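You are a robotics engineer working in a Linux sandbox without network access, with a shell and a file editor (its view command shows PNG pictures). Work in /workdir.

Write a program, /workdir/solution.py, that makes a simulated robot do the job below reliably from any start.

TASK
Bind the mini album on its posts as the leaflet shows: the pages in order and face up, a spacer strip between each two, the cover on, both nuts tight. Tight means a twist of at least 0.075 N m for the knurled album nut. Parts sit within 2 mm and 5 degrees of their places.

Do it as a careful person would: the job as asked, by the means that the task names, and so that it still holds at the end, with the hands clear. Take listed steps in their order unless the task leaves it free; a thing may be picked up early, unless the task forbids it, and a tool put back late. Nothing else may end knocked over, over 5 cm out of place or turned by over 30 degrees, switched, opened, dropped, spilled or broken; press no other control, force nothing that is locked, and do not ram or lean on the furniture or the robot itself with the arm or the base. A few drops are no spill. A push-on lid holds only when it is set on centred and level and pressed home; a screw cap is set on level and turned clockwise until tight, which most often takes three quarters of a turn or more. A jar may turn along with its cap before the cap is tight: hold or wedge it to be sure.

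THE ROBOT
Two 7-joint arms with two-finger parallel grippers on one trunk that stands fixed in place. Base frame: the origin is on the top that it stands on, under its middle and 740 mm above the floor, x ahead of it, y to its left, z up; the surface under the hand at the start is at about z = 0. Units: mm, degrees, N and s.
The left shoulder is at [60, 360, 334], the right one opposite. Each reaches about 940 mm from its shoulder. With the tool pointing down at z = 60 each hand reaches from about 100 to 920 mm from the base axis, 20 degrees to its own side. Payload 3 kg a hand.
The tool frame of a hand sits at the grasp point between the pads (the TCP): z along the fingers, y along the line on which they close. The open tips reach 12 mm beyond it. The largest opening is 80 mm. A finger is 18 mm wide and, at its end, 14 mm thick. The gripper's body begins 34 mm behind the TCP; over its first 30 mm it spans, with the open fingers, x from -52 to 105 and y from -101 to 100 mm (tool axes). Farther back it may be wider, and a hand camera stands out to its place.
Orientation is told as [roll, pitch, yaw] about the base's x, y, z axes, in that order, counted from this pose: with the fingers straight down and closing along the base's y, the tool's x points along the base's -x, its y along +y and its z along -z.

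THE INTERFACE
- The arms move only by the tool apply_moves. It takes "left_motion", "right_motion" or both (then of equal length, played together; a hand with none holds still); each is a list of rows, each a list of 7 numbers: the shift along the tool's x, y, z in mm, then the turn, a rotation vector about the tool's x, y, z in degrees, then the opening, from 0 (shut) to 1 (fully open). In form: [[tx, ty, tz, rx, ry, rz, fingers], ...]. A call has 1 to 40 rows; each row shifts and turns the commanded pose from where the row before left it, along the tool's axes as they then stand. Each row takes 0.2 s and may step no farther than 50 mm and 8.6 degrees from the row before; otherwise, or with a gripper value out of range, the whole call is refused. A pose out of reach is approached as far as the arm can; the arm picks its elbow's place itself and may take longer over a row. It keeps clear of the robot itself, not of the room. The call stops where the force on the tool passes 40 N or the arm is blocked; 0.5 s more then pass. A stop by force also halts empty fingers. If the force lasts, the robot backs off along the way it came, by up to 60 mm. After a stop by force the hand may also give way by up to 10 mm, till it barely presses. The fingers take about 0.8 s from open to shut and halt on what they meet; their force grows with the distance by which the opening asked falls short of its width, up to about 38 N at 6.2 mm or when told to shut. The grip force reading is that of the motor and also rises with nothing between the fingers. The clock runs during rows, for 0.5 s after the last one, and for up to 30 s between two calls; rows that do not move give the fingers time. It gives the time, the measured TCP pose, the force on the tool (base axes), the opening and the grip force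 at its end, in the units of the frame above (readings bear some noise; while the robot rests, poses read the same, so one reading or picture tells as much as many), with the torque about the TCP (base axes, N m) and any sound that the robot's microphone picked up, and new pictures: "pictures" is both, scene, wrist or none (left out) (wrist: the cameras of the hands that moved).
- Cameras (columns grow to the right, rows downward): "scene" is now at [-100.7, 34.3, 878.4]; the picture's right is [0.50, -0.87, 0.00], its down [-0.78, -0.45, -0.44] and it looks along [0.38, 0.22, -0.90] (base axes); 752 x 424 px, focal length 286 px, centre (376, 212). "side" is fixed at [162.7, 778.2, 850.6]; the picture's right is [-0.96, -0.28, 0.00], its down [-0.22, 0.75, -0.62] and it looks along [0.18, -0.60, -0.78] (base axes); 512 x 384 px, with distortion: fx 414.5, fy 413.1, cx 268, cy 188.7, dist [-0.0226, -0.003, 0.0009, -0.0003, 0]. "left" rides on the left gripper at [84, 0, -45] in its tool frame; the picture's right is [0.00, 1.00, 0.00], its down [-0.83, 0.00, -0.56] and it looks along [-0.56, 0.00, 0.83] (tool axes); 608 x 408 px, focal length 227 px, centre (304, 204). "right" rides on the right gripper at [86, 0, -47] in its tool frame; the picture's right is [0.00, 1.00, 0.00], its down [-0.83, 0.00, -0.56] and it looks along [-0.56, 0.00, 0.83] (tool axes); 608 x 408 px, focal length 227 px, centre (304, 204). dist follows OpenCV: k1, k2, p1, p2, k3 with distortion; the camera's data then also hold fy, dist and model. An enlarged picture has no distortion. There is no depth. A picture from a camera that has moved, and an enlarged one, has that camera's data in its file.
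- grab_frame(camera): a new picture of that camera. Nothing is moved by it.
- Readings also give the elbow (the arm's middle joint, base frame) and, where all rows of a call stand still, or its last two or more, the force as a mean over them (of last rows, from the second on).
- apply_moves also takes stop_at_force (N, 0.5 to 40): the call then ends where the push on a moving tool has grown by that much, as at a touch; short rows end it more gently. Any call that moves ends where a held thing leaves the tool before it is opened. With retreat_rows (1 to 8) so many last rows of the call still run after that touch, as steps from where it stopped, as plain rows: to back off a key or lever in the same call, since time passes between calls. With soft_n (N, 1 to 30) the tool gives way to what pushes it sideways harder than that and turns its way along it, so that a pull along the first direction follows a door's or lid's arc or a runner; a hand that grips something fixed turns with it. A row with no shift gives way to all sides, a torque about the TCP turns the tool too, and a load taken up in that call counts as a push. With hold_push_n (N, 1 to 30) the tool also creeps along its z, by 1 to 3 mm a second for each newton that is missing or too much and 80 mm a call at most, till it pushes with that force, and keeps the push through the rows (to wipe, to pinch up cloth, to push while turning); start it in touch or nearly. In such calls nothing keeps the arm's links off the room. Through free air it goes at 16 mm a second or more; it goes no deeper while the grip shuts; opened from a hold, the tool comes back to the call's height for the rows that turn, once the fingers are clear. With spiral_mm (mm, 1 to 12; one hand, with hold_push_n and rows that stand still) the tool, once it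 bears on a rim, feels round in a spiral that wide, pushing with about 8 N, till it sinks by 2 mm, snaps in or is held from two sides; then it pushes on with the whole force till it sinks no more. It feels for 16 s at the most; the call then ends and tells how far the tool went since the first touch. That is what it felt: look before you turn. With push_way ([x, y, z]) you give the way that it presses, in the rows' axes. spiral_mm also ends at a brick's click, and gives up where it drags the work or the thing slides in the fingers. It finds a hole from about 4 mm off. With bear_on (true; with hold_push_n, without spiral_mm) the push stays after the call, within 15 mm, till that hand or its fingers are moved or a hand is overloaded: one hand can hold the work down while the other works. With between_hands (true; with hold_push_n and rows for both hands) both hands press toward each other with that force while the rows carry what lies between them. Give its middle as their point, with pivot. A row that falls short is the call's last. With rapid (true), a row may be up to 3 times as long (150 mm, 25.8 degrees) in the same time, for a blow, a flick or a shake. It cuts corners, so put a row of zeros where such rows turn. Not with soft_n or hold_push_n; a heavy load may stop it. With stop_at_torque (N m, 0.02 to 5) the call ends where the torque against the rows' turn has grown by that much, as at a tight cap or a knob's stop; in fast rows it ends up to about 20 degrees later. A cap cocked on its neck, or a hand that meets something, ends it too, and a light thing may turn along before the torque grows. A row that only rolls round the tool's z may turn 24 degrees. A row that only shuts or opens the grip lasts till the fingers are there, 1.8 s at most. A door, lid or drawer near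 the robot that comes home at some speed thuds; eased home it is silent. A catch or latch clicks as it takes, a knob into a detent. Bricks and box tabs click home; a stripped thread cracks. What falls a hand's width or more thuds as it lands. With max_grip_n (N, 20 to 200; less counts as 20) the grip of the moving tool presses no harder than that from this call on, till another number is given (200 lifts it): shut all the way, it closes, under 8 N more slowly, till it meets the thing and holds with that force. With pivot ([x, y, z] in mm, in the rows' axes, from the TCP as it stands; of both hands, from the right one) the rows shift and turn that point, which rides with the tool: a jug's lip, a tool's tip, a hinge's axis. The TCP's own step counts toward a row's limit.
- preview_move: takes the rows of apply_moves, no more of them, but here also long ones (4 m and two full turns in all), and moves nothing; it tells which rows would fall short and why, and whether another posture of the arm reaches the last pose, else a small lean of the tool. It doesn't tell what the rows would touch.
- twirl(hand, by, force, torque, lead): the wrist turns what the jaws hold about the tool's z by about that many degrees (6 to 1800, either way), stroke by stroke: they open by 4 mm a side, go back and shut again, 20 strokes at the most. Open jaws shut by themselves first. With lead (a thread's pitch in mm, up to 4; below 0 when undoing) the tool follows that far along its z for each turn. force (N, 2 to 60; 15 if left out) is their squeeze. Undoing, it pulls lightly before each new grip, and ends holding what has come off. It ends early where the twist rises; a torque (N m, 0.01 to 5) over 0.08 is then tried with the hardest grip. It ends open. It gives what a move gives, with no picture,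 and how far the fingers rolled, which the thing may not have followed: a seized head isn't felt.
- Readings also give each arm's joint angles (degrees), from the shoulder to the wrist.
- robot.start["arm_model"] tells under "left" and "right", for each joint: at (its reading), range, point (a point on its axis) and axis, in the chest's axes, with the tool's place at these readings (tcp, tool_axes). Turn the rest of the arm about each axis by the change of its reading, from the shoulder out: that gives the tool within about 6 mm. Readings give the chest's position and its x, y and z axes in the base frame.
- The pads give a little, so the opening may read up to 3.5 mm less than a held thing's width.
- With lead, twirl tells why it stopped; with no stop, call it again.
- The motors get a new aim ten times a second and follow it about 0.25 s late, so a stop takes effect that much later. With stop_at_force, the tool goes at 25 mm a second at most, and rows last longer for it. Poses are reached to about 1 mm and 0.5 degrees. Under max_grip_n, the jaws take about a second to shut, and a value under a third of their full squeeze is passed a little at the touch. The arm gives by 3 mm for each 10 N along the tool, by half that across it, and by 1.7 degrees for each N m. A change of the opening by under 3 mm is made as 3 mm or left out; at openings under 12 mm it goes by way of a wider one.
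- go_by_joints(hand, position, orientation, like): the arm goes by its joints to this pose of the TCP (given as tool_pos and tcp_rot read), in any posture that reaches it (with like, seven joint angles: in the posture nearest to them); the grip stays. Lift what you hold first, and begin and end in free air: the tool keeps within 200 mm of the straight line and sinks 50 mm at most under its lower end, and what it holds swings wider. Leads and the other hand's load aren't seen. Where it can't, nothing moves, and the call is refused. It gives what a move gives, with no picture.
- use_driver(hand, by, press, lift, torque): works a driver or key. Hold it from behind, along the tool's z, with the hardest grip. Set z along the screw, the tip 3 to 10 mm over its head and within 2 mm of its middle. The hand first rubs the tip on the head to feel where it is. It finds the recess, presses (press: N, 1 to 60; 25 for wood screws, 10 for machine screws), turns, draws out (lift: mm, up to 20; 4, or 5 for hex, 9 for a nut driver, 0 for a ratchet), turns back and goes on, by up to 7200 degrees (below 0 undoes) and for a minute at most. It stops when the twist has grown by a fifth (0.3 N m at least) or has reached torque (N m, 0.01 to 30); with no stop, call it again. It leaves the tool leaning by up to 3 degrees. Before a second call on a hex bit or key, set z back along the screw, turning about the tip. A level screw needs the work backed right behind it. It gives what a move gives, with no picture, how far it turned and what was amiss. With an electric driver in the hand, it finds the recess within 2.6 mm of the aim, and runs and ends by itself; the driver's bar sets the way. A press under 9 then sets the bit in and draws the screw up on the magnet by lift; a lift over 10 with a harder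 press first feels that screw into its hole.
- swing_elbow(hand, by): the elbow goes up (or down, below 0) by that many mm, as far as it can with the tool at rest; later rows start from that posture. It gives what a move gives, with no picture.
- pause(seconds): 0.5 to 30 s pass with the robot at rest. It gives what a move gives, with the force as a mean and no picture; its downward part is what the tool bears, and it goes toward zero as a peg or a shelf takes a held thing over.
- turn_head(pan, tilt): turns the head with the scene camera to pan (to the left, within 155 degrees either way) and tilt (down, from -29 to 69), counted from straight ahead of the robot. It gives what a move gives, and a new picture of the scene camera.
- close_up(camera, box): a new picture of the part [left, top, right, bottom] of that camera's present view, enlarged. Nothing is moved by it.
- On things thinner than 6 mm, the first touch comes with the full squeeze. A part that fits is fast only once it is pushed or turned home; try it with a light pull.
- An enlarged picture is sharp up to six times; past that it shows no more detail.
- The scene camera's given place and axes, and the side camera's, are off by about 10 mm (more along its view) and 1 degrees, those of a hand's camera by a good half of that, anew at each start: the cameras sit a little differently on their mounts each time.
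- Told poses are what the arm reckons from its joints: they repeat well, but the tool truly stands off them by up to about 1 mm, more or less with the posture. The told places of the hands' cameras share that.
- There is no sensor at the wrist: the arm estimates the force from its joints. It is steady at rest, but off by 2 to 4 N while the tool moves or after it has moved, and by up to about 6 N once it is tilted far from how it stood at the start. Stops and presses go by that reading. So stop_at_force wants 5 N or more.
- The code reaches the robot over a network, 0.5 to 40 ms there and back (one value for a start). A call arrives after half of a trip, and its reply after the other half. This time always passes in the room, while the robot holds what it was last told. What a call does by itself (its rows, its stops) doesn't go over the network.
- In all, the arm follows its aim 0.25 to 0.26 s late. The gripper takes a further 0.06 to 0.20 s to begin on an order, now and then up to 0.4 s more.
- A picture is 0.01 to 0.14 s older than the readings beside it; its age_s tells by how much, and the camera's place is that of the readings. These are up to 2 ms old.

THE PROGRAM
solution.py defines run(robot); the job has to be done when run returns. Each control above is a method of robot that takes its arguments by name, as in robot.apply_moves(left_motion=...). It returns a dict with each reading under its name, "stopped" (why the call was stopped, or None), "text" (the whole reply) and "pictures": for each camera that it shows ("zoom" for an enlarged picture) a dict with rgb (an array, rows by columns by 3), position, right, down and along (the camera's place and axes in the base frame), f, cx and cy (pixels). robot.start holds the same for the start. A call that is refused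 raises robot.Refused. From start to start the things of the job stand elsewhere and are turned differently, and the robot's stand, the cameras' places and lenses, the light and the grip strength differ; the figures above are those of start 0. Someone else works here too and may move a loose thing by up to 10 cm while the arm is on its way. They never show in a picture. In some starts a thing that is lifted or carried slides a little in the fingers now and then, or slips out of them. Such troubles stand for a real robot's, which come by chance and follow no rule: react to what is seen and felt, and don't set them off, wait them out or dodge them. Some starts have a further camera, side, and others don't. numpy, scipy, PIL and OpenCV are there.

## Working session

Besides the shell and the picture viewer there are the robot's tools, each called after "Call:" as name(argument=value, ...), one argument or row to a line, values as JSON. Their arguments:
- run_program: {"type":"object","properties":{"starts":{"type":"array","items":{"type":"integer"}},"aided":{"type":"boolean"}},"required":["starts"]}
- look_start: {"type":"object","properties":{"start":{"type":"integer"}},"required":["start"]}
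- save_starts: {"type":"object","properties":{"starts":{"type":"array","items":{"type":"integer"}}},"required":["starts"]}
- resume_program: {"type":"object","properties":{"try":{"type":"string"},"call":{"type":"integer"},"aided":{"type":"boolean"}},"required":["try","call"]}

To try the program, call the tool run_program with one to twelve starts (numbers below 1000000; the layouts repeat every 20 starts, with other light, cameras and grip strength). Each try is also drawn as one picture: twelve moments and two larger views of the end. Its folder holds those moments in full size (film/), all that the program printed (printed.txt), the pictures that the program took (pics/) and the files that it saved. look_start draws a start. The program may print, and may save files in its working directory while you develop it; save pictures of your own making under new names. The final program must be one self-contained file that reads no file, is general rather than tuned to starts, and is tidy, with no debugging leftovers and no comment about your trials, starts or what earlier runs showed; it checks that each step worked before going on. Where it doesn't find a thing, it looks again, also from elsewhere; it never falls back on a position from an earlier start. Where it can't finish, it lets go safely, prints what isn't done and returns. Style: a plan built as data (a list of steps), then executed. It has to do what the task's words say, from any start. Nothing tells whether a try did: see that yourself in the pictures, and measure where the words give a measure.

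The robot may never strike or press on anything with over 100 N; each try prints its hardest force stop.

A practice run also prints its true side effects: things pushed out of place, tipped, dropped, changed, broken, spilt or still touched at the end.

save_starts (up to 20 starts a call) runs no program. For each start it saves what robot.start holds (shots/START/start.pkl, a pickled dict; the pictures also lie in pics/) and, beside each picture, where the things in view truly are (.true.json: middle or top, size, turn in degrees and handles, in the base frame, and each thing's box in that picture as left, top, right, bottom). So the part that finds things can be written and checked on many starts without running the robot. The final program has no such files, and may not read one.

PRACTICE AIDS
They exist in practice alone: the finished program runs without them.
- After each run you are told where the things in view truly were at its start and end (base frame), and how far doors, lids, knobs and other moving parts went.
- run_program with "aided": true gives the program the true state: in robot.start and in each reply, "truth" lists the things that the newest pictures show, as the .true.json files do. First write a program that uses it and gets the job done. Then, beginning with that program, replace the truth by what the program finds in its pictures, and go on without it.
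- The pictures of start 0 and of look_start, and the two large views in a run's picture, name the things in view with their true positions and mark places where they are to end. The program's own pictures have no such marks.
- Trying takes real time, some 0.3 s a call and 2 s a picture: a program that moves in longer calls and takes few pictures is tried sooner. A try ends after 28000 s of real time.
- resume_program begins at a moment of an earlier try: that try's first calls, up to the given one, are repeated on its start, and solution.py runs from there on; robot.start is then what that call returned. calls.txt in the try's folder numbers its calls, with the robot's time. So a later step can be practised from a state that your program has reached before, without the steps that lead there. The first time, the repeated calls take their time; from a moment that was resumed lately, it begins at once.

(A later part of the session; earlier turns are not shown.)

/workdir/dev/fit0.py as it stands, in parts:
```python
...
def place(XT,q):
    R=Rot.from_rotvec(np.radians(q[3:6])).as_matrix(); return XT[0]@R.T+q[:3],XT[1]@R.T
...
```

View /workdir/dev/a.png

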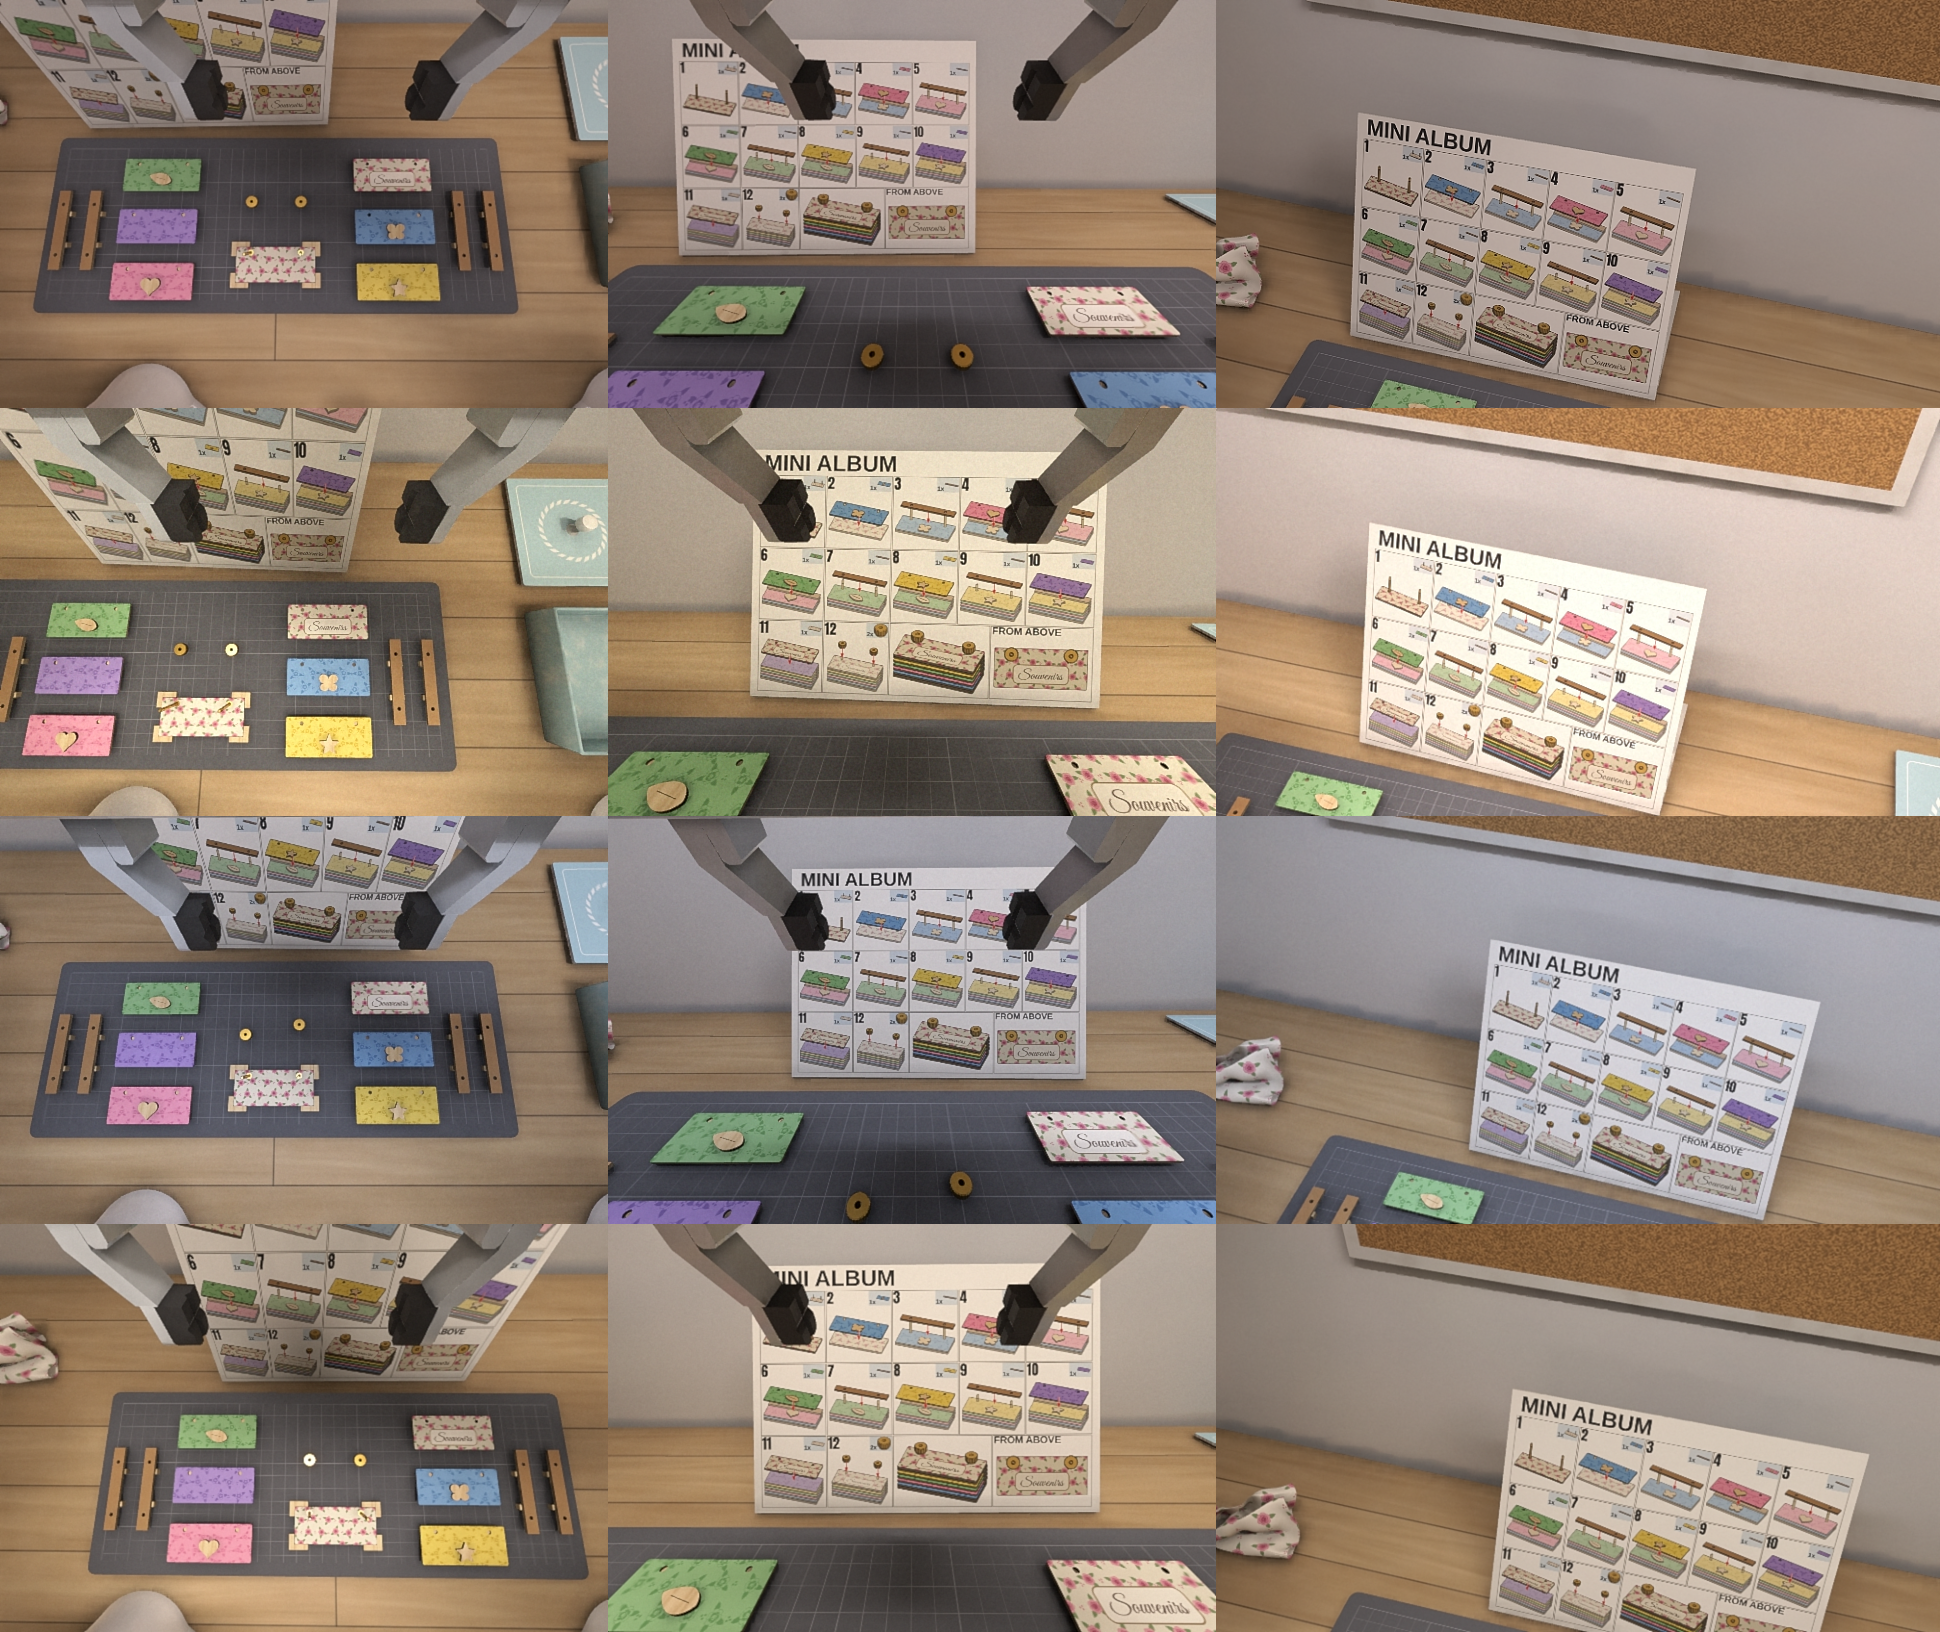

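```bash
mkdir -p /workdir/src; cd /workdir; cat > src/p1_vision.py <<'EOF'
"""Bind the mini album: pages in the leaflet's order, spacers between, cover on, nuts tight.

The right hand threads every part; the left hand brings over what lies beyond the right
one's reach. Everything is located with the hand cameras, by fitting the parts' edges.
Poses are 4 x 4 matrices in the base frame; units are mm, degrees and N.
"""
from collections import namedtuple
from itertools import product

import cv2
import numpy as np
from scipy.ndimage import gaussian_filter1d
from scipy.optimize import least_squares
from scipy.spatial.transform import Rotation

# ----------------------------------------------------------------------------- the kit

# A flat part's frame lies in the middle of its top face, x toward its holes, y along it.
Plate = namedtuple("Plate", "half_width thickness hole_x")
PAGE = Plate(27.0, 3.0, 18.5)
COVER = Plate(27.0, 4.0, 18.5)
SPACER = Plate(8.5, 4.0, 0.0)
HALF_LENGTH = 62.5
HOLE_Y, HOLE_RADIUS = 40.0, 2.9
POST_HEIGHT, POST_RADIUS = 43.0, 2.5
TRINKET_HEIGHT = 4.0
NUT_HEIGHT, NUT_RADIUS, NUT_FACE_RADIUS, NUT_BORE_RADIUS = 12.0, 9.5, 8.5, 2.75
THREAD_PITCH = 0.8

# Hue and range of colour strength, both against the grey of the craft board.
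Kind = namedtuple("Kind", "plate hue strength")
KINDS = {
    "blue": Kind(PAGE, 198, (0.12, 1.2)),
    "pink": Kind(PAGE, 349, (0.22, 1.2)),
    "green": Kind(PAGE, 100, (0.15, 1.2)),
    "yellow": Kind(PAGE, 55, (0.40, 1.6)),
    "purple": Kind(PAGE, 272, (0.12, 1.2)),
    "cover": Kind(COVER, 35, (0.0, 0.30)),
    "spacer": Kind(SPACER, 35, (0.30, 1.2)),
    "nut": Kind(None, 42, (0.45, 2.5)),
}
PAGE_COLOURS = [name for name, kind in KINDS.items() if kind.plate is PAGE]

# ---------------------------------------------------------------------------- geometry

POINTING_DOWN = np.diag([-1.0, 1.0, -1.0, 1.0])


def frame(xyz=(0, 0, 0), rpy=(0, 0, 0)):
    pose = np.eye(4)
    pose[:3, :3] = Rotation.from_euler("xyz", rpy, degrees=True).as_matrix()
    pose[:3, 3] = xyz
    return pose


def tool_frame(xyz, rpy):
    return frame(xyz, rpy) @ POINTING_DOWN


def nudged(pose, step):
    """The pose after a shift and a rotation vector in its own axes."""
    change = frame(step[:3])
    change[:3, :3] = Rotation.from_rotvec(step[3:], degrees=True).as_matrix()
    return pose @ change


def step_between(start, end):
    change = np.linalg.inv(start) @ end
    return np.r_[change[:3, 3], Rotation.from_matrix(change[:3, :3]).as_rotvec(degrees=True)]


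def near(first, second, mm, degrees=180):
    step = step_between(first, second)
    return np.linalg.norm(step[:3]) <= mm and np.linalg.norm(step[3:]) <= degrees


def raised(pose, by):
    return frame((0, 0, by)) @ pose


def placed(pose, points):
    return np.asarray(points, float) @ pose[:3, :3].T + pose[:3, 3]


def within(pose, points):
    return (np.asarray(points, float) - pose[:3, 3]) @ pose[:3, :3]


def wrapped(angle):
    return (angle + 180) % 360 - 180


def heading(pose):
    return np.degrees(np.arctan2(-pose[0, 1], pose[1, 1]))


def tilt(pose):
    return np.degrees(np.arccos(min(1.0, abs(pose[2, 2]))))


def levelled(pose):
    return frame(pose[:3, 3], (0, 0, heading(pose)))


def grid(xs, ys, z=0.0):
    return np.stack(np.broadcast_arrays(np.asarray(xs, float)[:, None], np.asarray(ys, float), z), -1)


def corners(xs, ys, zs):
    return np.array(list(product(xs, ys, zs)), float)


# ---------------------------------------------------------------------------- outlines
# An outline maps the camera's place, in the part's frame, to a list of edges.
# An edge is an array of points, each with its tangent.

def line(start, end, count):
    start, end = np.array(start, float), np.array(end, float)
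    along = (end - start) / np.linalg.norm(end - start)
    return np.c_[np.linspace(start, end, count), np.tile(along, (count, 1))]


def circle(centre, radius, count):
    angle = np.linspace(0, 2 * np.pi, count, endpoint=False)
    cos, sin, zero = np.cos(angle), np.sin(angle), np.zeros(count)
    return np.c_[np.add(centre, radius * np.c_[cos, sin, zero]), -sin, cos, zero]


def flanks(eye, centre, radius, low, high, count):
    """The two lines that bound an upright cylinder as seen from the eye."""
    toward = eye[:2] - centre
    distance = max(np.linalg.norm(toward), 1.01 * radius)
    bearing, spread = np.arctan2(toward[1], toward[0]), np.arccos(radius / distance)
    feet = [centre + radius * np.array([np.cos(a), np.sin(a)]) for a in (bearing - spread, bearing + spread)]
    return [line([*foot, low], [*foot, high], count) for foot in feet]


def plate_outline(plate, holes=True):
    w, l = plate.half_width, HALF_LENGTH
    edges = [line((s * w, 4 - l, 0), (s * w, l - 4, 0), 40) for s in (-1, 1)]
    edges += [line((3 - w, s * l, 0), (w - 3, s * l, 0), 16) for s in (-1, 1)]
    if holes:
        edges += [circle((plate.hole_x, s * HOLE_Y, 0), HOLE_RADIUS, 16) for s in (-1, 1)]
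    return lambda eye: edges


def posts_outline(stack_height):
    """The posts above the stack. The album's frame lies between their feet, on the back."""
    def outline(eye):
        return [edge for s in (-1, 1) for edge in flanks(
            eye, np.array([0, s * HOLE_Y]), POST_RADIUS, stack_height + 1, POST_HEIGHT - 2, 16)]
    return outline


def nut_outline(eye):
    """A nut's frame lies in the middle of its top face."""
    body = circle((0, 0, -1), NUT_RADIUS, 48)
    facing = body[:, :2] @ eye[:2] > NUT_RADIUS ** 2
    body[facing, 2] = -9
    return [circle((0, 0, 0), NUT_BORE_RADIUS, 24), circle((0, 0, 0), NUT_FACE_RADIUS, 36), body]


# ---------------------------------------------------------------------------- pictures

class View:
    """A hand camera's picture, with the pose and the opening of the hand that took it."""

    def __init__(self, picture, arm):
        self.rgb = picture["rgb"].astype(np.float32)
        self.focal = picture["f"]
        self.centre = np.array([picture["cx"], picture["cy"]]) - 0.5
        self.told = frame(picture["position"])
        self.told[:3, :3] = Rotation.from_matrix(
            np.stack([picture["right"], picture["down"], picture["along"]], 1)).as_matrix()
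        self.tool, self.width, self.mount = arm.pose, arm.width, arm.mount

    @property
    def camera(self):
        return self.told @ self.mount

    def project(self, points, mount=None):
        local = within(self.camera if mount is None else self.told @ mount, points)
        return self.centre + self.focal * local[..., :2] / np.maximum(local[..., 2:], 1e-3)

    def colours(self, points):
        return self.sample(self.project(points))

    def sample(self, pixels):
        pixels = np.clip(pixels, -1e4, 1e4).astype(np.float32)
        flat = pixels.reshape(pixels.shape[0], -1, 2)
        colours = cv2.remap(self.rgb, flat, None, cv2.INTER_LINEAR, borderMode=cv2.BORDER_REPLICATE)
        return colours.reshape(*pixels.shape[:-1], 3)

    def shows(self, points):
        """Which points lie inside the picture and not behind a finger."""
        pixels = self.project(points)
        inside = np.all((pixels > 3) & (pixels < np.array(self.rgb.shape[1::-1]) - 4), -1)
        eye, local = within(self.tool, self.camera[:3, 3]), within(self.tool, points)
        for x in (10.0, 0.0, -10.0):
            share = (eye[0] - x) / np.maximum(eye[0] - local[..., :1], 1e-3)
            crossing = eye + share * (local - eye)
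            out, depth = np.abs(crossing[..., 1]) - self.width / 2, crossing[..., 2]
            finger = (out > -2.5) & (out < 17 + 0.6 * np.maximum(0, 6 - depth)) & (depth < 14)
            inside &= ~((share[..., 0] < 1) & (finger | (depth < -25)))
        return inside

    def find_edges(self, points, tangents, reach):
        """Looks up to reach mm to both sides of each point for the nearest strong edge."""
        pixels = self.project(points)
        along = self.project(points + 0.05 * tangents) - pixels
        along /= np.linalg.norm(along, axis=1, keepdims=True) + 1e-9
        normal = along[:, ::-1] * (-1, 1)
        span = np.clip(reach * self.focal / np.linalg.norm(points - self.camera[:3, 3], axis=1), 2.5, 40)
        steps = np.arange(-np.ceil(span.max()) - 2, np.ceil(span.max()) + 2.1, 0.5)
        across = pixels[:, None] + steps[:, None] * normal[:, None]
        profile = sum(self.sample(across + k * along[:, None]) for k in (-1.2, 0, 1.2)) / 3
        slope = np.linalg.norm(gaussian_filter1d(profile, 1.6, axis=1, order=1), axis=2)
        before, here, after = slope[:, :-2], slope[:, 1:-1], slope[:, 2:]
        ratio = steps[1:-1] / span[:, None]
        peaks = here * (here >= before) * (here > after) * (np.abs(ratio) <= 1)
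        best = np.arange(len(points)), np.argmax(peaks * np.exp(-0.7 * ratio ** 2), 1)
        curve = np.minimum(before[best] - 2 * here[best] + after[best], -1e-6)
        offset = steps[1:-1][best[1]] + np.clip(0.25 * (before[best] - after[best]) / curve, -0.25, 0.25)
        return pixels + offset[:, None] * normal, normal, peaks[best], span

    def misses(self, points, found, normal):
        """How far points fall from their edges, in pixels, and how that grows as they move."""
        local = within(self.camera, points)
        slant = local[:, :2] / local[:, 2:]
        growth = self.focal / local[:, 2:] * np.c_[normal, -(normal * slant).sum(1)]
        return ((self.project(points) - found) * normal).sum(1), growth @ self.camera[:3, :3].T


Fit = namedtuple("Fit", "pose support")
EDGE_CONTRAST = 3.0


def visible_edges(view, outline, pose):
    """An outline's visible points and tangents, and for each the number of its edge."""
    edges = outline(within(pose, view.camera[:3, 3]))
    number = np.concatenate([np.full(len(edge), i) for i, edge in enumerate(edges)])
    edges = np.vstack(edges)
    seen = view.shows(placed(pose, edges[:, :3]))
    return edges[seen, :3], edges[seen, 3:] @ pose[:3, :3].T, number[seen]


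def support(views, outline, pose):
    """The share of an outline's edges that the pictures bear out."""
    hits = {}
    for view in views:
        local, tangents, number = visible_edges(view, outline, pose)
        if len(local):
            points = placed(pose, local)
            found, normal, contrast, span = view.find_edges(points, tangents, 1.5)
            miss = np.abs(view.misses(points, found, normal)[0])
            for i, hit in zip(number, (miss < np.maximum(0.8, 0.22 * span)) & (contrast > EDGE_CONTRAST)):
                hits.setdefault(i, []).append(hit)
    shares = [np.mean(edge) for edge in hits.values() if len(edge) >= 6]
    wanted = 0.8 * len(outline(within(pose, views[0].camera[:3, 3])))
    return sum(shares) / max(len(shares), wanted)


def fit(views, outline, pose, slack, reaches):
    """Moves a pose, by about slack at most, till its outline lies on the pictures' edges."""
    stiffness, moved = 1 / np.square(np.array(slack, float)), np.zeros(6)
    for reach in reaches:
        targets = []
        for view in views:
            local, tangents, _ = visible_edges(view, outline, pose)
            if len(local):
                found, normal, contrast, span = view.find_edges(placed(pose, local), tangents, reach)
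                keep = contrast > EDGE_CONTRAST
                targets.append((view, local[keep], found[keep], normal[keep], span[keep]))
        for tolerance in (0.5, 0.3, 0.2, 0.15):
            matrix, pull = np.diag(stiffness), stiffness * moved
            for view, local, found, normal, span in targets:
                miss, growth = view.misses(placed(pose, local), found, normal)
                growth = growth @ pose[:3, :3]
                jacobian = np.c_[growth, np.radians(np.cross(local, growth))]
                weight = 0.25 / ((tolerance * span) ** 2 + miss ** 2)
                matrix, pull = matrix + (jacobian.T * weight) @ jacobian, pull + jacobian.T @ (weight * miss)
            step = -np.linalg.solve(matrix, pull)
            pose, moved = nudged(pose, step), moved + step
    return Fit(pose, support(views, outline, pose))


def best_fit(views, outline, poses, slack, reaches, enough=0.85):
    best = None
    for pose in poses:
        result = fit(views, outline, pose, slack, reaches)
        if best is None or result.support > best.support:
            best = result
        if best.support >= enough:
            break
    return best


# --------------------------------------------------------------------- finding the parts

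Sighting = namedtuple("Sighting", "name pose support")
CELL = 2.0
MAP_X, MAP_Y = np.arange(60, 640, CELL), np.arange(-420, 780, CELL)


def tones(rgb, grey):
    """Brightness, hue and colour strength against a neutral grey."""
    red, green, blue = np.moveaxis(np.log((rgb + 4) / (grey + 4)), -1, 0)
    a, b = red - (green + blue) / 2, 0.866 * (green - blue)
    return rgb.max(-1) / grey.max(), np.degrees(np.arctan2(b, a)), np.hypot(a, b)


def ramp(value, low, high):
    return np.clip((value - low) / (high - low), 0, 1)


def likeness(name, brightness, hue, strength):
    kind = KINDS[name]
    low, high = kind.strength
    off = np.abs(wrapped(hue - kind.hue))
    if name == "cover":
        return ramp(brightness, 1.3, 1.7) * ramp(strength, high + 0.1, high) * ramp(off * strength, 12, 7)
    return ramp(brightness, 0.6, 0.9) * ramp(strength, low - 0.06, low + 0.04) * ramp(off, 36, 18)


def cell_mask(shape_test, radius):
    steps = np.arange(-(radius // CELL), radius // CELL + 1) * CELL
    mask = shape_test(*np.meshgrid(steps, steps, indexing="ij")).astype(np.float32)
    return mask / mask.sum()


def plate_template(plate, yaw):
    cos, sin = np.cos(np.radians(yaw)), np.sin(np.radians(yaw))

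    def beyond(x, y):
        return np.maximum(np.abs(cos * x + sin * y) - plate.half_width, np.abs(cos * y - sin * x) - HALF_LENGTH)
    return (cell_mask(lambda x, y: beyond(x, y) < -1, 82)
            - cell_mask(lambda x, y: np.abs(beyond(x, y) - 6) < 4, 82))


def nut_template():
    return (cell_mask(lambda x, y: np.hypot(x, y) < NUT_RADIUS, 20)
            - cell_mask(lambda x, y: np.abs(np.hypot(x, y) - 16) < 3, 20))


class TopView:
    """A picture redrawn as seen from straight above, on the plane at a given height."""

    def __init__(self, view, height, board=None, around=None, radius=150):
        self.view, self.height = view, height
        self.xs, self.ys = MAP_X, MAP_Y
        if around is not None:
            self.xs, self.ys = (c + np.arange(-radius, radius, CELL) for c in around[:2])
        points = grid(self.xs, self.ys, height)
        self.seen = view.shows(points)
        self.rgb = sum(view.colours(points + (dx, dy, 0)) for dx in (-0.5, 0.5) for dy in (-0.5, 0.5)) / 4
        self.grey = board_grey(view, board)
        self.tones = tones(self.rgb, self.grey)
        self.stands_out = np.maximum(ramp(self.tones[0], 1.35, 1.8), ramp(self.tones[2], 0.15, 0.28))

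    def candidates(self, name, count):
        """The places that look most like that kind of part, best first."""
        plate = KINDS[name].plate
        evidence = np.where(self.seen, (self.stands_out + likeness(name, *self.tones)) / 2, 0.3).astype(np.float32)
        yaws = np.arange(-90, 90, 5) if plate else [0]
        scores = np.array([cv2.filter2D(evidence, -1, plate_template(plate, yaw) if plate else nut_template())
                           for yaw in yaws])
        score, poses = scores.max(0) * self.seen, []
        while len(poses) < count and score.max() > 0.2:
            i, j = np.unravel_index(score.argmax(), score.shape)
            poses.append(frame((self.xs[i], self.ys[j], self.height), (0, 0, yaws[scores[:, i, j].argmax()])))
            local = np.abs(within(poses[-1], grid(self.xs, self.ys, self.height)))
            score[(local[..., 0] < (plate.half_width + 6 if plate else 14)) & (local[..., 1] < (45 if plate else 14))] = 0
        return poses

    def sightings(self, name, count=6):
        found = []
        for pose in self.candidates(name, count):
            sighting = examine(self.view, self.grey, name, pose)
            if sighting and not any(near(sighting.pose, other.pose, 8) for other in found):
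                found.append(sighting)
        return found


def board_grey(view, board):
    """The colour of the craft board: the largest dark thing in the work area."""
    points = board.points if board else grid(MAP_X[::4], MAP_Y[::4])
    colours = view.colours(points)[view.shows(points)]
    if len(colours) < 20:
        colours = view.rgb[::8, ::8].reshape(-1, 3)
    colours = colours[np.argsort(colours.sum(1))]
    low, high = (0.2, 0.5) if board else (0.1, 0.25)
    return np.median(colours[int(low * len(colours)):int(high * len(colours))], 0) + 1e-3


def hole_darkness(view, plate, pose):
    """How much darker than their surroundings the places of a plate's holes are."""
    shares = []
    for side in (-1, 1):
        centre = (plate.hole_x, side * HOLE_Y, 0)
        hole, around = (placed(pose, circle(centre, r, 16)[:, :3]) for r in (1.3, 5.0))
        if view.shows(hole).all():
            shares.append(1 - np.median(view.colours(hole).sum(1)) / (np.median(view.colours(around).sum(1)) + 1))
    return np.mean(shares) if shares else 0.0


def page_colour(view, grey, pose):
    """The name of the page or cover at this pose, from its paper beside the trinket."""
    points = placed(pose, grid(np.arange(-22, 23, 2), np.r_[-57:-24:2, 25:58:2]))
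    colours = view.colours(points)[view.shows(points)]
    if len(colours) < 50:
        return None
    brightness, hue, strength = tones(colours, grey)
    votes = {name: likeness(name, brightness, hue, strength).mean() for name in PAGE_COLOURS + ["cover"]}
    return max(votes, key=votes.get) if max(votes.values()) > 0.25 else None


LOOSE = (12, 12, 10, 8, 8, 10)


def examine(view, grey, name, pose):
    """Fits that kind of part at a likely place. Gives a sighting if it is truly there."""
    plate = KINDS[name].plate
    if plate is None:
        starts = [along_ray(view, pose, dz) for dz in (3, 9, -3)]
        result = best_fit([view], nut_outline, starts, (5, 5, 5, 1, 1, 1), (3, 2, 1, 0.6), 0.7)
        bore, face = (view.colours(placed(result.pose, circle((0, 0, 0), r, 16)[:, :3])).sum(1) for r in (1.2, 6))
        brass = result.support > 0.45 and np.median(bore) < 0.7 * np.median(face)
        return Sighting(name, *result) if brass else None
    starts = [along_ray(view, pose, dz) for dz in (0, -7, 7)]
    rough = best_fit([view], plate_outline(plate, holes=False), starts, LOOSE, (6, 4, 2.5, 1.5), 0.8)
    pose = max((rough.pose, rough.pose @ frame(rpy=(0, 0, 180))), key=lambda p: hole_darkness(view, plate, p))
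    result = fit([view], plate_outline(plate), pose, LOOSE, (2, 1, 0.6))
    if result.support < 0.45:
        return None
    if plate is SPACER:
        return Sighting(name, *result) if hole_darkness(view, plate, result.pose) > 0.15 else None
    return Sighting(name, *result) if page_colour(view, grey, result.pose) == name else None


def along_ray(view, pose, rise):
    """The pose moved up by that much, along the camera's line of sight."""
    ray = pose[:3, 3] - view.camera[:3, 3]
    return frame(ray * rise / ray[2]) @ pose


class Board:
    """The craft board's extent, from a picture that shows most of it."""

    def __init__(self, view, height=0.0):
        top = TopView(view, height)
        dark = ((top.tones[0] < 1.5) & (top.tones[2] < 0.17) & top.seen).astype(np.uint8)
        count, labels, stats, _ = cv2.connectedComponentsWithStats(cv2.morphologyEx(dark, cv2.MORPH_OPEN, np.ones((4, 4))))
        self.found = count > 1 and stats[1:, cv2.CC_STAT_AREA].max() * CELL ** 2 > 60000
        if self.found:
            mat = labels == 1 + stats[1:, cv2.CC_STAT_AREA].argmax()
            rows, columns = np.flatnonzero(mat.sum(1) > 80), np.flatnonzero(mat.sum(0) > 15)
            self.low = np.array([top.xs[rows[0]], top.ys[columns[0]]])
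            self.high = np.array([top.xs[rows[-1]], top.ys[columns[-1]]])
            self.middle = (self.low + self.high) / 2
            self.height = height

    @property
    def points(self):
        return grid(*(np.arange(low + 8, high - 8, 6) for low, high in zip(self.low, self.high)), self.height)
EOF
cat > dev/off.py <<'EOF'
import sys,pickle,types,time
sys.path.insert(0,'/workdir/src')
exec(open('/workdir/src/p1_vision.py').read())
np.set_printoptions(precision=2,suppress=True,linewidth=170)
def mk(p,mount=None):
    T=np.eye(4); T[:3,:3]=p['tR']; T[:3,3]=p['tp']
    return View(p,types.SimpleNamespace(pose=T,width=p['w'],mount=np.eye(4) if mount is None else mount))
def load(run): return {p['name']:p for p in pickle.load(open(f'/workdir/runs/{run}/S.pkl','rb'))}
def show(T): return f"{T[:3,3]} yaw {heading(T):.1f} tilt {tilt(T):.1f}"
def draw(view,items,size=(608,408)):
    im=np.clip(view.rgb,0,255).astype(np.uint8)[...,::-1].copy()
    for outline,pose in items:
        l,_,_=visible_edges(view,outline,pose)
        for u in view.project(placed(pose,l)): cv2.circle(im,tuple(np.round(u*16).astype(int)),10,(0,255,0),-1,cv2.LINE_AA,4)
    return cv2.resize(im[::-1,::-1].copy(),size)
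def sheet(ims,cols,fn='/workdir/dev/a.png'):
    ims=list(ims)
    while len(ims)%cols: ims.append(ims[0]*0)
    cv2.imwrite(fn,np.vstack([np.hstack(ims[i:i+cols]) for i in range(0,len(ims),cols)]))
def ol(name): return plate_outline(KINDS[name].plate) if KINDS[name].plate else nut_outline
EOF
cat > dev/t1.py <<'EOF'
exec(open('/workdir/dev/off.py').read())
for s in (0,2,6,7,10,11,18,19):
    S=load(f'009_start{s}'); v=mk(S['sM']); t=time.time()
    b=Board(v,6); print(s,'board',b.low,b.high)
    top=TopView(v,15,b)
    for name in KINDS:
        f=top.sightings(name,8 if name in('spacer','nut') else 4)
        print('  ',name,' | '.join(f"{x.pose[:3,3].round()} {heading(x.pose):.0f} t{tilt(x.pose):.0f} s{x.support:.2f}"+(f" h{hole_darkness(v,KINDS[name].plate,x.pose):.2f}" if name!='nut' else '') for x in f))
    print(time.time()-t)
EOF
python3 dev/t1.py
```

```text
0 board [ 216. -212.] [502. 542.]
   blue [345. -25.  19.] -0 t1 s0.94 h0.30
   pink [263. 350.  19.] -0 t1 s0.86 h0.06
   green [431. 351.  19.] 180 t2 s0.73 h0.05
   yellow [262. -25.  17.] -0 t1 s0.95 h0.19
   purple [347. 351.  18.] 180 t1 s0.77 h0.07
   cover [430. -25.  20.] -0 t2 s0.99 h0.59 | [287. 164.  12.] 1 t6 s0.81 h0.19
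   spacer [ 341. -131.   17.] -90 t4 s1.00 h0.57 | [342. 457.  17.] -90 t2 s1.00 h0.54 | [ 341. -180.   18.] -91 t3 s0.96 h0.59 | [342. 508.  16.] -91 t2 s1.00 h0.49
   nut [386. 124.  16.] -0 t0 s0.92 | [386. 203.  17.] 0 t0 s0.87
4.638922929763794
2 board [ 206. -208.] [494. 552.]
   blue [340. -21.  18.] 1 t1 s0.93 h0.20
   pink [253. 357.  21.] 0 t0 s0.84 h0.04
   green [422. 359.  18.] -180 t1 s0.75 h0.06
   yellow [256. -21.  20.] 0 t1 s0.96 h0.27
   purple [337. 357.  21.] -180 t1 s0.80 h0.08 | [339. 304.  28.] -178 t4 s0.54 h0.04
   cover [425. -20.  17.] 0 t1 s1.00 h0.74 | [280. 169.  16.] 1 t5 s0.73 h0.25
   spacer [ 337. -126.   17.] -90 t2 s0.99 h0.80 | [ 337. -176.   16.] -90 t2 s1.00 h0.82 | [331. 513.  20.] -91 t1 s1.00 h0.61 | [332. 463.  20.] -91 t1 s1.00 h0.70
   nut [380. 129.  15.] 0 t0 s0.90 | [395. 219.  16.] 0 t0 s0.84
4.409214496612549
6 board [ 146. -106.] [438. 624.]
   blue [281.  83.  22.] -0 t2 s1.00 h0.40
   pink [200. 459.  26.] -0 t1 s0.89 h0.28
   green [368. 459.  22.] -0 t0 s0.84 h0.24
   yellow [197.  83.  24.] -1 t2 s0.94 h0.16
   purple [284. 459.  24.] -0 t1 s0.82 h0.15 | [284. 411.  18.] -180 t6 s0.56 h0.03
   cover [365.  82.  22.] -0 t1 s1.00 h0.54 | [221. 279.  10.] 1 t6 s0.67 h0.14
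   spacer [275. -22.  23.] -90 t4 s0.99 h0.75 | [275. -73.  21.] -91 t3 s1.00 h0.71
   nut [322. 314.  17.] 0 t0 s0.89
4.384235382080078
7 board [ 206. -200.] [492. 550.]
   blue [336. -18.  13.] 180 t1 s0.84 h0.04
   pink [254. 360.  17.] -0 t0 s0.86 h0.08
   green [423. 359.  15.] 180 t0 s0.72 h0.05
   yellow [252. -18.  14.] -0 t0 s0.94 h0.31
   purple [338. 359.  16.] 179 t1 s0.80 h0.09 | [338. 311.  15.] -180 t2 s0.60 h0.02
   cover [421. -19.  14.] -0 t1 s1.00 h0.77 | [277. 172.   7.] -0 t2 s0.77 h0.50
   spacer [ 331. -173.   13.] -91 t2 s1.00 h0.87 | [ 331. -123.   14.] -90 t1 s1.00 h0.74 | [334. 465.  16.] -91 t1 s1.00 h0.73 | [334. 515.  16.] -90 t1 s1.00 h0.71
   nut [376. 141.  15.] 0 t0 s0.89 | [377. 210.  16.] 0 t0 s0.85
4.323378801345825
10 board [ 216. -204.] [504. 552.]
   blue [347. -19.  19.] -0 t1 s0.94 h0.22
   pink [264. 358.  22.] -0 t0 s0.84 h0.13
   green [433. 360.  18.] 0 t1 s0.73 h0.08
   yellow [264. -18.  22.] -0 t2 s0.94 h0.30
   purple [348. 359.  20.] 180 t0 s0.82 h0.07 | [348. 306.  29.] -178 t4 s0.55 h0.03
   cover [432. -19.  19.] -0 t1 s1.00 h0.51 | [288. 170.  15.] 1 t5 s0.71 h0.17
   spacer [ 342. -123.   19.] -90 t2 s1.00 h0.55 | [ 342. -173.   19.] -90 t2 s1.00 h0.65 | [343. 463.  21.] -90 t2 s1.00 h0.62 | [343. 513.  22.] -90 t1 s1.00 h0.60 | [282. -20.  14.] 0 t2 s0.78 h0.28
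   nut [388. 130.  16.] 0 t0 s0.90 | [406. 204.  17.] 0 t0 s0.85
4.351041078567505
11 board [ 202. -208.] [486. 542.]
   blue [334. -21.  17.] -0 t1 s0.93 h0.13
   pink [250. 355.  17.] 0 t1 s0.86 h0.09
   green [419. 357.  10.] 180 t0 s0.73 h0.06
   yellow [250. -21.  19.] -0 t1 s0.95 h0.40
   purple [334. 355.  16.] 180 t1 s0.81 h0.07
   cover [418. -21.  17.] 0 t0 s1.00 h0.52 | [276. 169.  25.] -0 t9 s0.68 h0.16
   spacer [ 329. -128.   15.] -90 t3 s1.00 h0.61 | [ 329. -178.   15.] -89 t2 s1.00 h0.66 | [329. 461.  14.] -91 t1 s1.00 h0.60 | [329. 511.  14.] -90 t1 s1.00 h0.54
   nut [374. 127.  15.] 0 t0 s0.92 | [358. 213.  16.] 0 t0 s0.86
4.339908838272095
18 board [ 160. -160.] [452. 592.]
   blue [292.  29.  20.] -1 t2 s1.00 h0.22
   pink [214. 405.  19.] -1 t1 s0.89 h0.16
   green [382. 403.  19.] 179 t1 s0.72 h0.05
   yellow [208.  30.  20.] -1 t1 s0.94 h0.16
   purple [298. 405.  18.] -1 t1 s0.84 h0.06
   cover [376.  28.  21.] -1 t1 s0.98 h0.47 | [235. 219.  13.] -0 t3 s0.75 h0.37
   spacer [285. -75.  21.] -90 t4 s0.99 h0.53 | [ 284. -125.   20.] -90 t3 s1.00 h0.56 | [294. 510.  17.] -92 t1 s1.00 h0.52 | [295. 562.  15.] -92 t1 s1.00 h0.53
   nut [335. 257.  17.] 0 t0 s0.85
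4.325550556182861
19 board [ 158. -308.] [448. 450.]
   blue [ 290. -115.   23.] 180 t0 s0.76 h0.03
   pink [209. 260.  20.] 180 t1 s0.67 h0.00
   green [377. 260.  19.] 180 t2 s0.74 h0.04
   yellow [ 207. -115.   24.] -1 t1 s0.89 h0.16
   purple [292. 261.  18.] 180 t1 s0.81 h0.06 | [292. 214.  18.] -0 t5 s0.55 h0.03
   cover [ 375. -117.   22.] -0 t0 s0.96 h0.57 | [232.  72.  13.] -1 t2 s0.72 h0.32
   spacer [288. 365.  18.] -91 t3 s0.99 h0.63 | [288. 415.  17.] -90 t3 s0.99 h0.58 | [ 284. -222.   21.] -90 t2 s0.99 h0.55 | [ 284. -272.   21.] -90 t2 s1.00 h0.62
   nut [331.  31.  16.] -0 t0 s0.89
4.379461765289307
```

```bash
cd /workdir; cat > dev/t2.py <<'EOF'
exec(open('/workdir/dev/off.py').read())
ims=[]
for s in (0,6,18,19):
    S=load(f'009_start{s}'); 
    b=Board(mk(S['sM']),6)
    for n in ('nut','nutz','c0'):
        v=mk(S[n]); name='nut' if 'nut' in n else 'blue'
        f=TopView(v,15,b,around=v.tool[:3,3]).sightings(name)
        print(s,n,[(x.pose[:3,3].round(1),round(x.support,2)) for x in f])
        ims.append(draw(v,[(ol(name),x.pose) for x in f]))
sheet(ims,3)
EOF
python3 dev/t2.py
```

```text
0 nut [(array([386. , 132.9,  18.2]), np.float64(0.71)), (array([385.9, 207.9,  20.9]), np.float64(0.76))]
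0 nutz [(array([386.2, 132.7,  18.2]), np.float64(0.7))]
0 c0 [(array([344.8, -25.8,  16.8]), np.float64(0.99)), (array([385.2,  14.8,   8. ]), np.float64(0.46)), (array([313.3,  11.4,  13.1]), np.float64(0.45))]
6 nut [(array([327.8, 224.7,  17. ]), np.float64(0.78)), (array([328.5, 298.8,  19.9]), np.float64(0.72))]
6 nutz [(array([328.2, 224.5,  17.5]), np.float64(0.75))]
6 c0 [(array([283.1,  82.6,  17.3]), np.float64(1.0)), (array([279.6,  31.8,  21. ]), np.float64(0.49)), (array([321.9,  42.6,   8.7]), np.float64(0.47)), (array([319.6, 119. ,  15.8]), np.float64(0.52))]
18 nut [(array([330.5, 182. ,  19.5]), np.float64(0.83)), (array([332. , 257.3,  21.5]), np.float64(0.62))]
18 nutz [(array([330.5, 181.9,  19.2]), np.float64(0.74))]
18 c0 [(array([292. ,  29.1,  17.3]), np.float64(0.94)), (array([332.9,  69.7,   8.1]), np.float64(0.47)), (array([256. ,  64.9,  18. ]), np.float64(0.57))]
19 nut [(array([327.1,  31.6,  18. ]), np.float64(0.81)), (array([327.7, 112.7,  17.1]), np.float64(0.74))]
19 nutz [(array([327.1,  30.8,  18.8]), np.float64(0.79))]
19 c0 [(array([ 291.6, -117.5,   17.2]), np.float64(1.0)), (array([ 329.3, -156.2,   11.5]), np.float64(0.45)), (array([332.2, -75.9,   7.4]), np.float64(0.45))]
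```

View /workdir/dev/a.png

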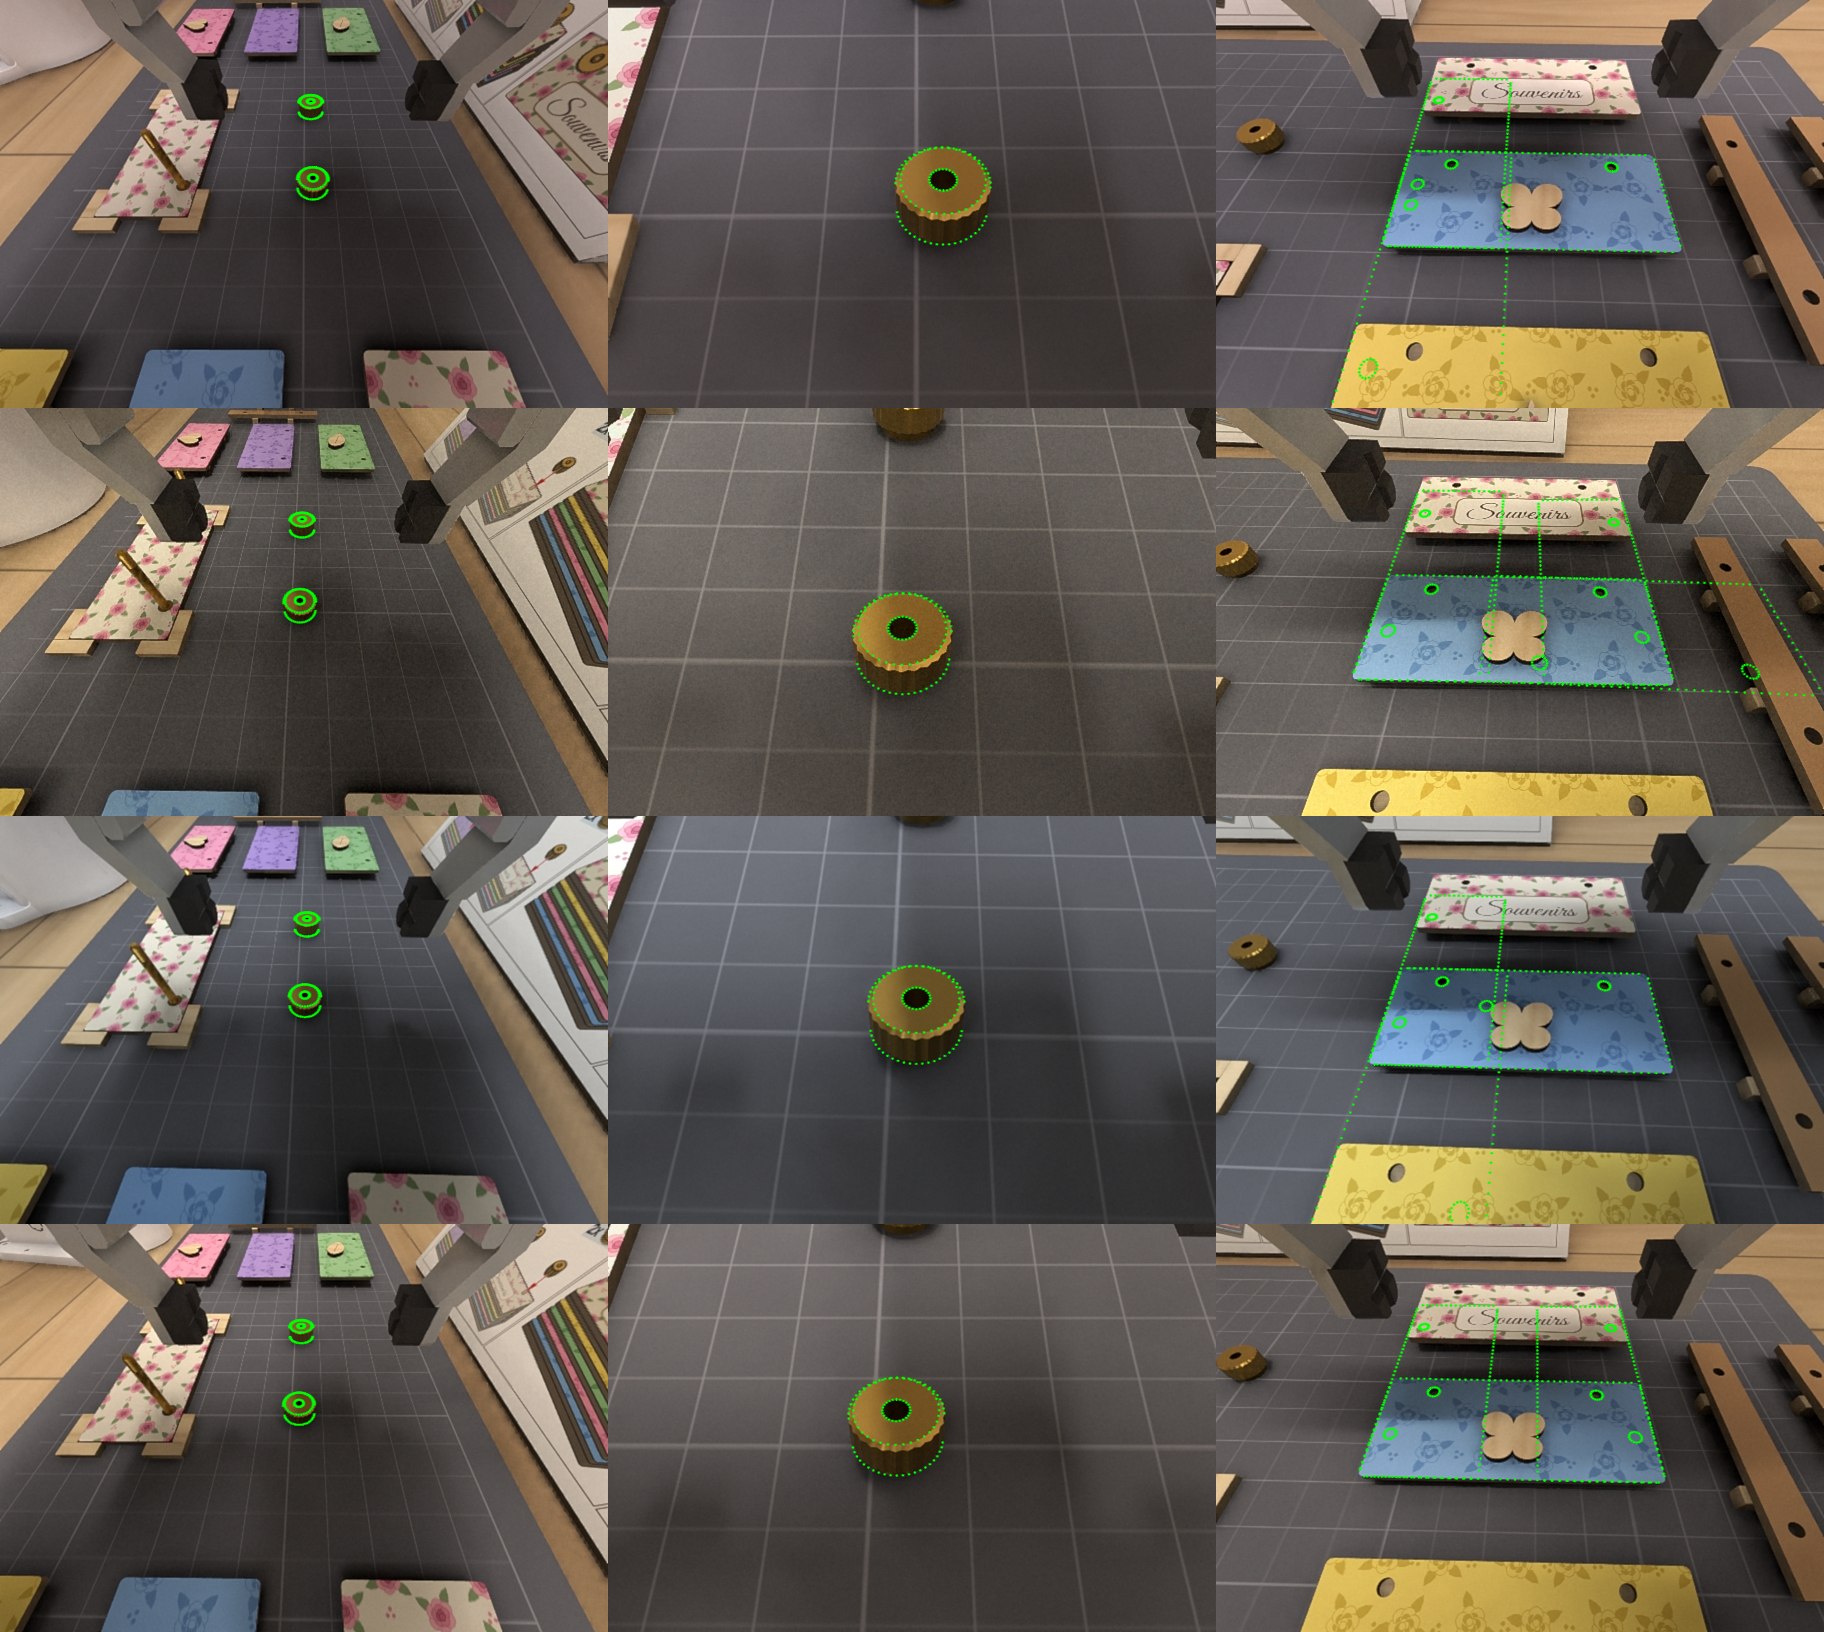

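```bash
cd /workdir; df -h . | tail -1; du -sh runs; ls runs/010_start1 runs/010_start1/pics | head -40; head -12 runs/010_start1/calls.txt | cut -c1-200; python3 -c "
import pickle
st=pickle.load(open('shots/1/start.pkl','rb')); m=st['arm_model']['left']; print(m['at'],m['range'],m['axis'])"
```

```text
/dev/vda        252G  1.8G   80G   3% /
332M	runs
runs/010_start1:
S.pkl
calls.txt
film
film.png
log.txt
pics
printed.txt
solution.py

runs/010_start1/pics:
000_left.json
000_left.png
000_right.json
000_right.png
000_scene.json
000_scene.png
000_side.json
000_side.png
005_right.json
005_right.png
014_zoom.json
014_zoom.png
020_zoom.json
020_zoom.png
022_zoom.json
022_zoom.png
025_zoom.json
025_zoom.png
028_zoom.json
028_zoom.png
031_zoom.json
031_zoom.png
034_zoom.json
034_zoom.png
037_zoom.json
037_zoom.png
1 3.5 s apply_moves
2 5.7 s apply_moves
3 9.4 s apply_moves
4 9.4 s grab_frame
5 10.5 s apply_moves
6 12.2 s apply_moves
7 12.9 s apply_moves
8 13.6 s apply_moves
9 14.3 s apply_moves
10 15.4 s apply_moves
11 16.8 s apply_moves
12 16.8 s close_up
[6.55, -9.53, 5.44, 128.37, 1.01, 61.13, 11.43] [[-164.0, 164.0], [-99.0, 99.0], [-164.0, 164.0], [6.0, 174.0], [-164.0, 164.0], [-33.0, 179.0], [-209.0, 119.0]] [[0.0, 0.0, -1.0], [0.1141, 0.9935, 0.0], [0.1645, -0.0189, -0.9862], [0.2065, 0.9783, 0.0157], [-0.8583, 0.1734, 0.4829], [0.1982, 0.9802, 0.0003], [0.0001, -0.0003, 1.0]]
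```

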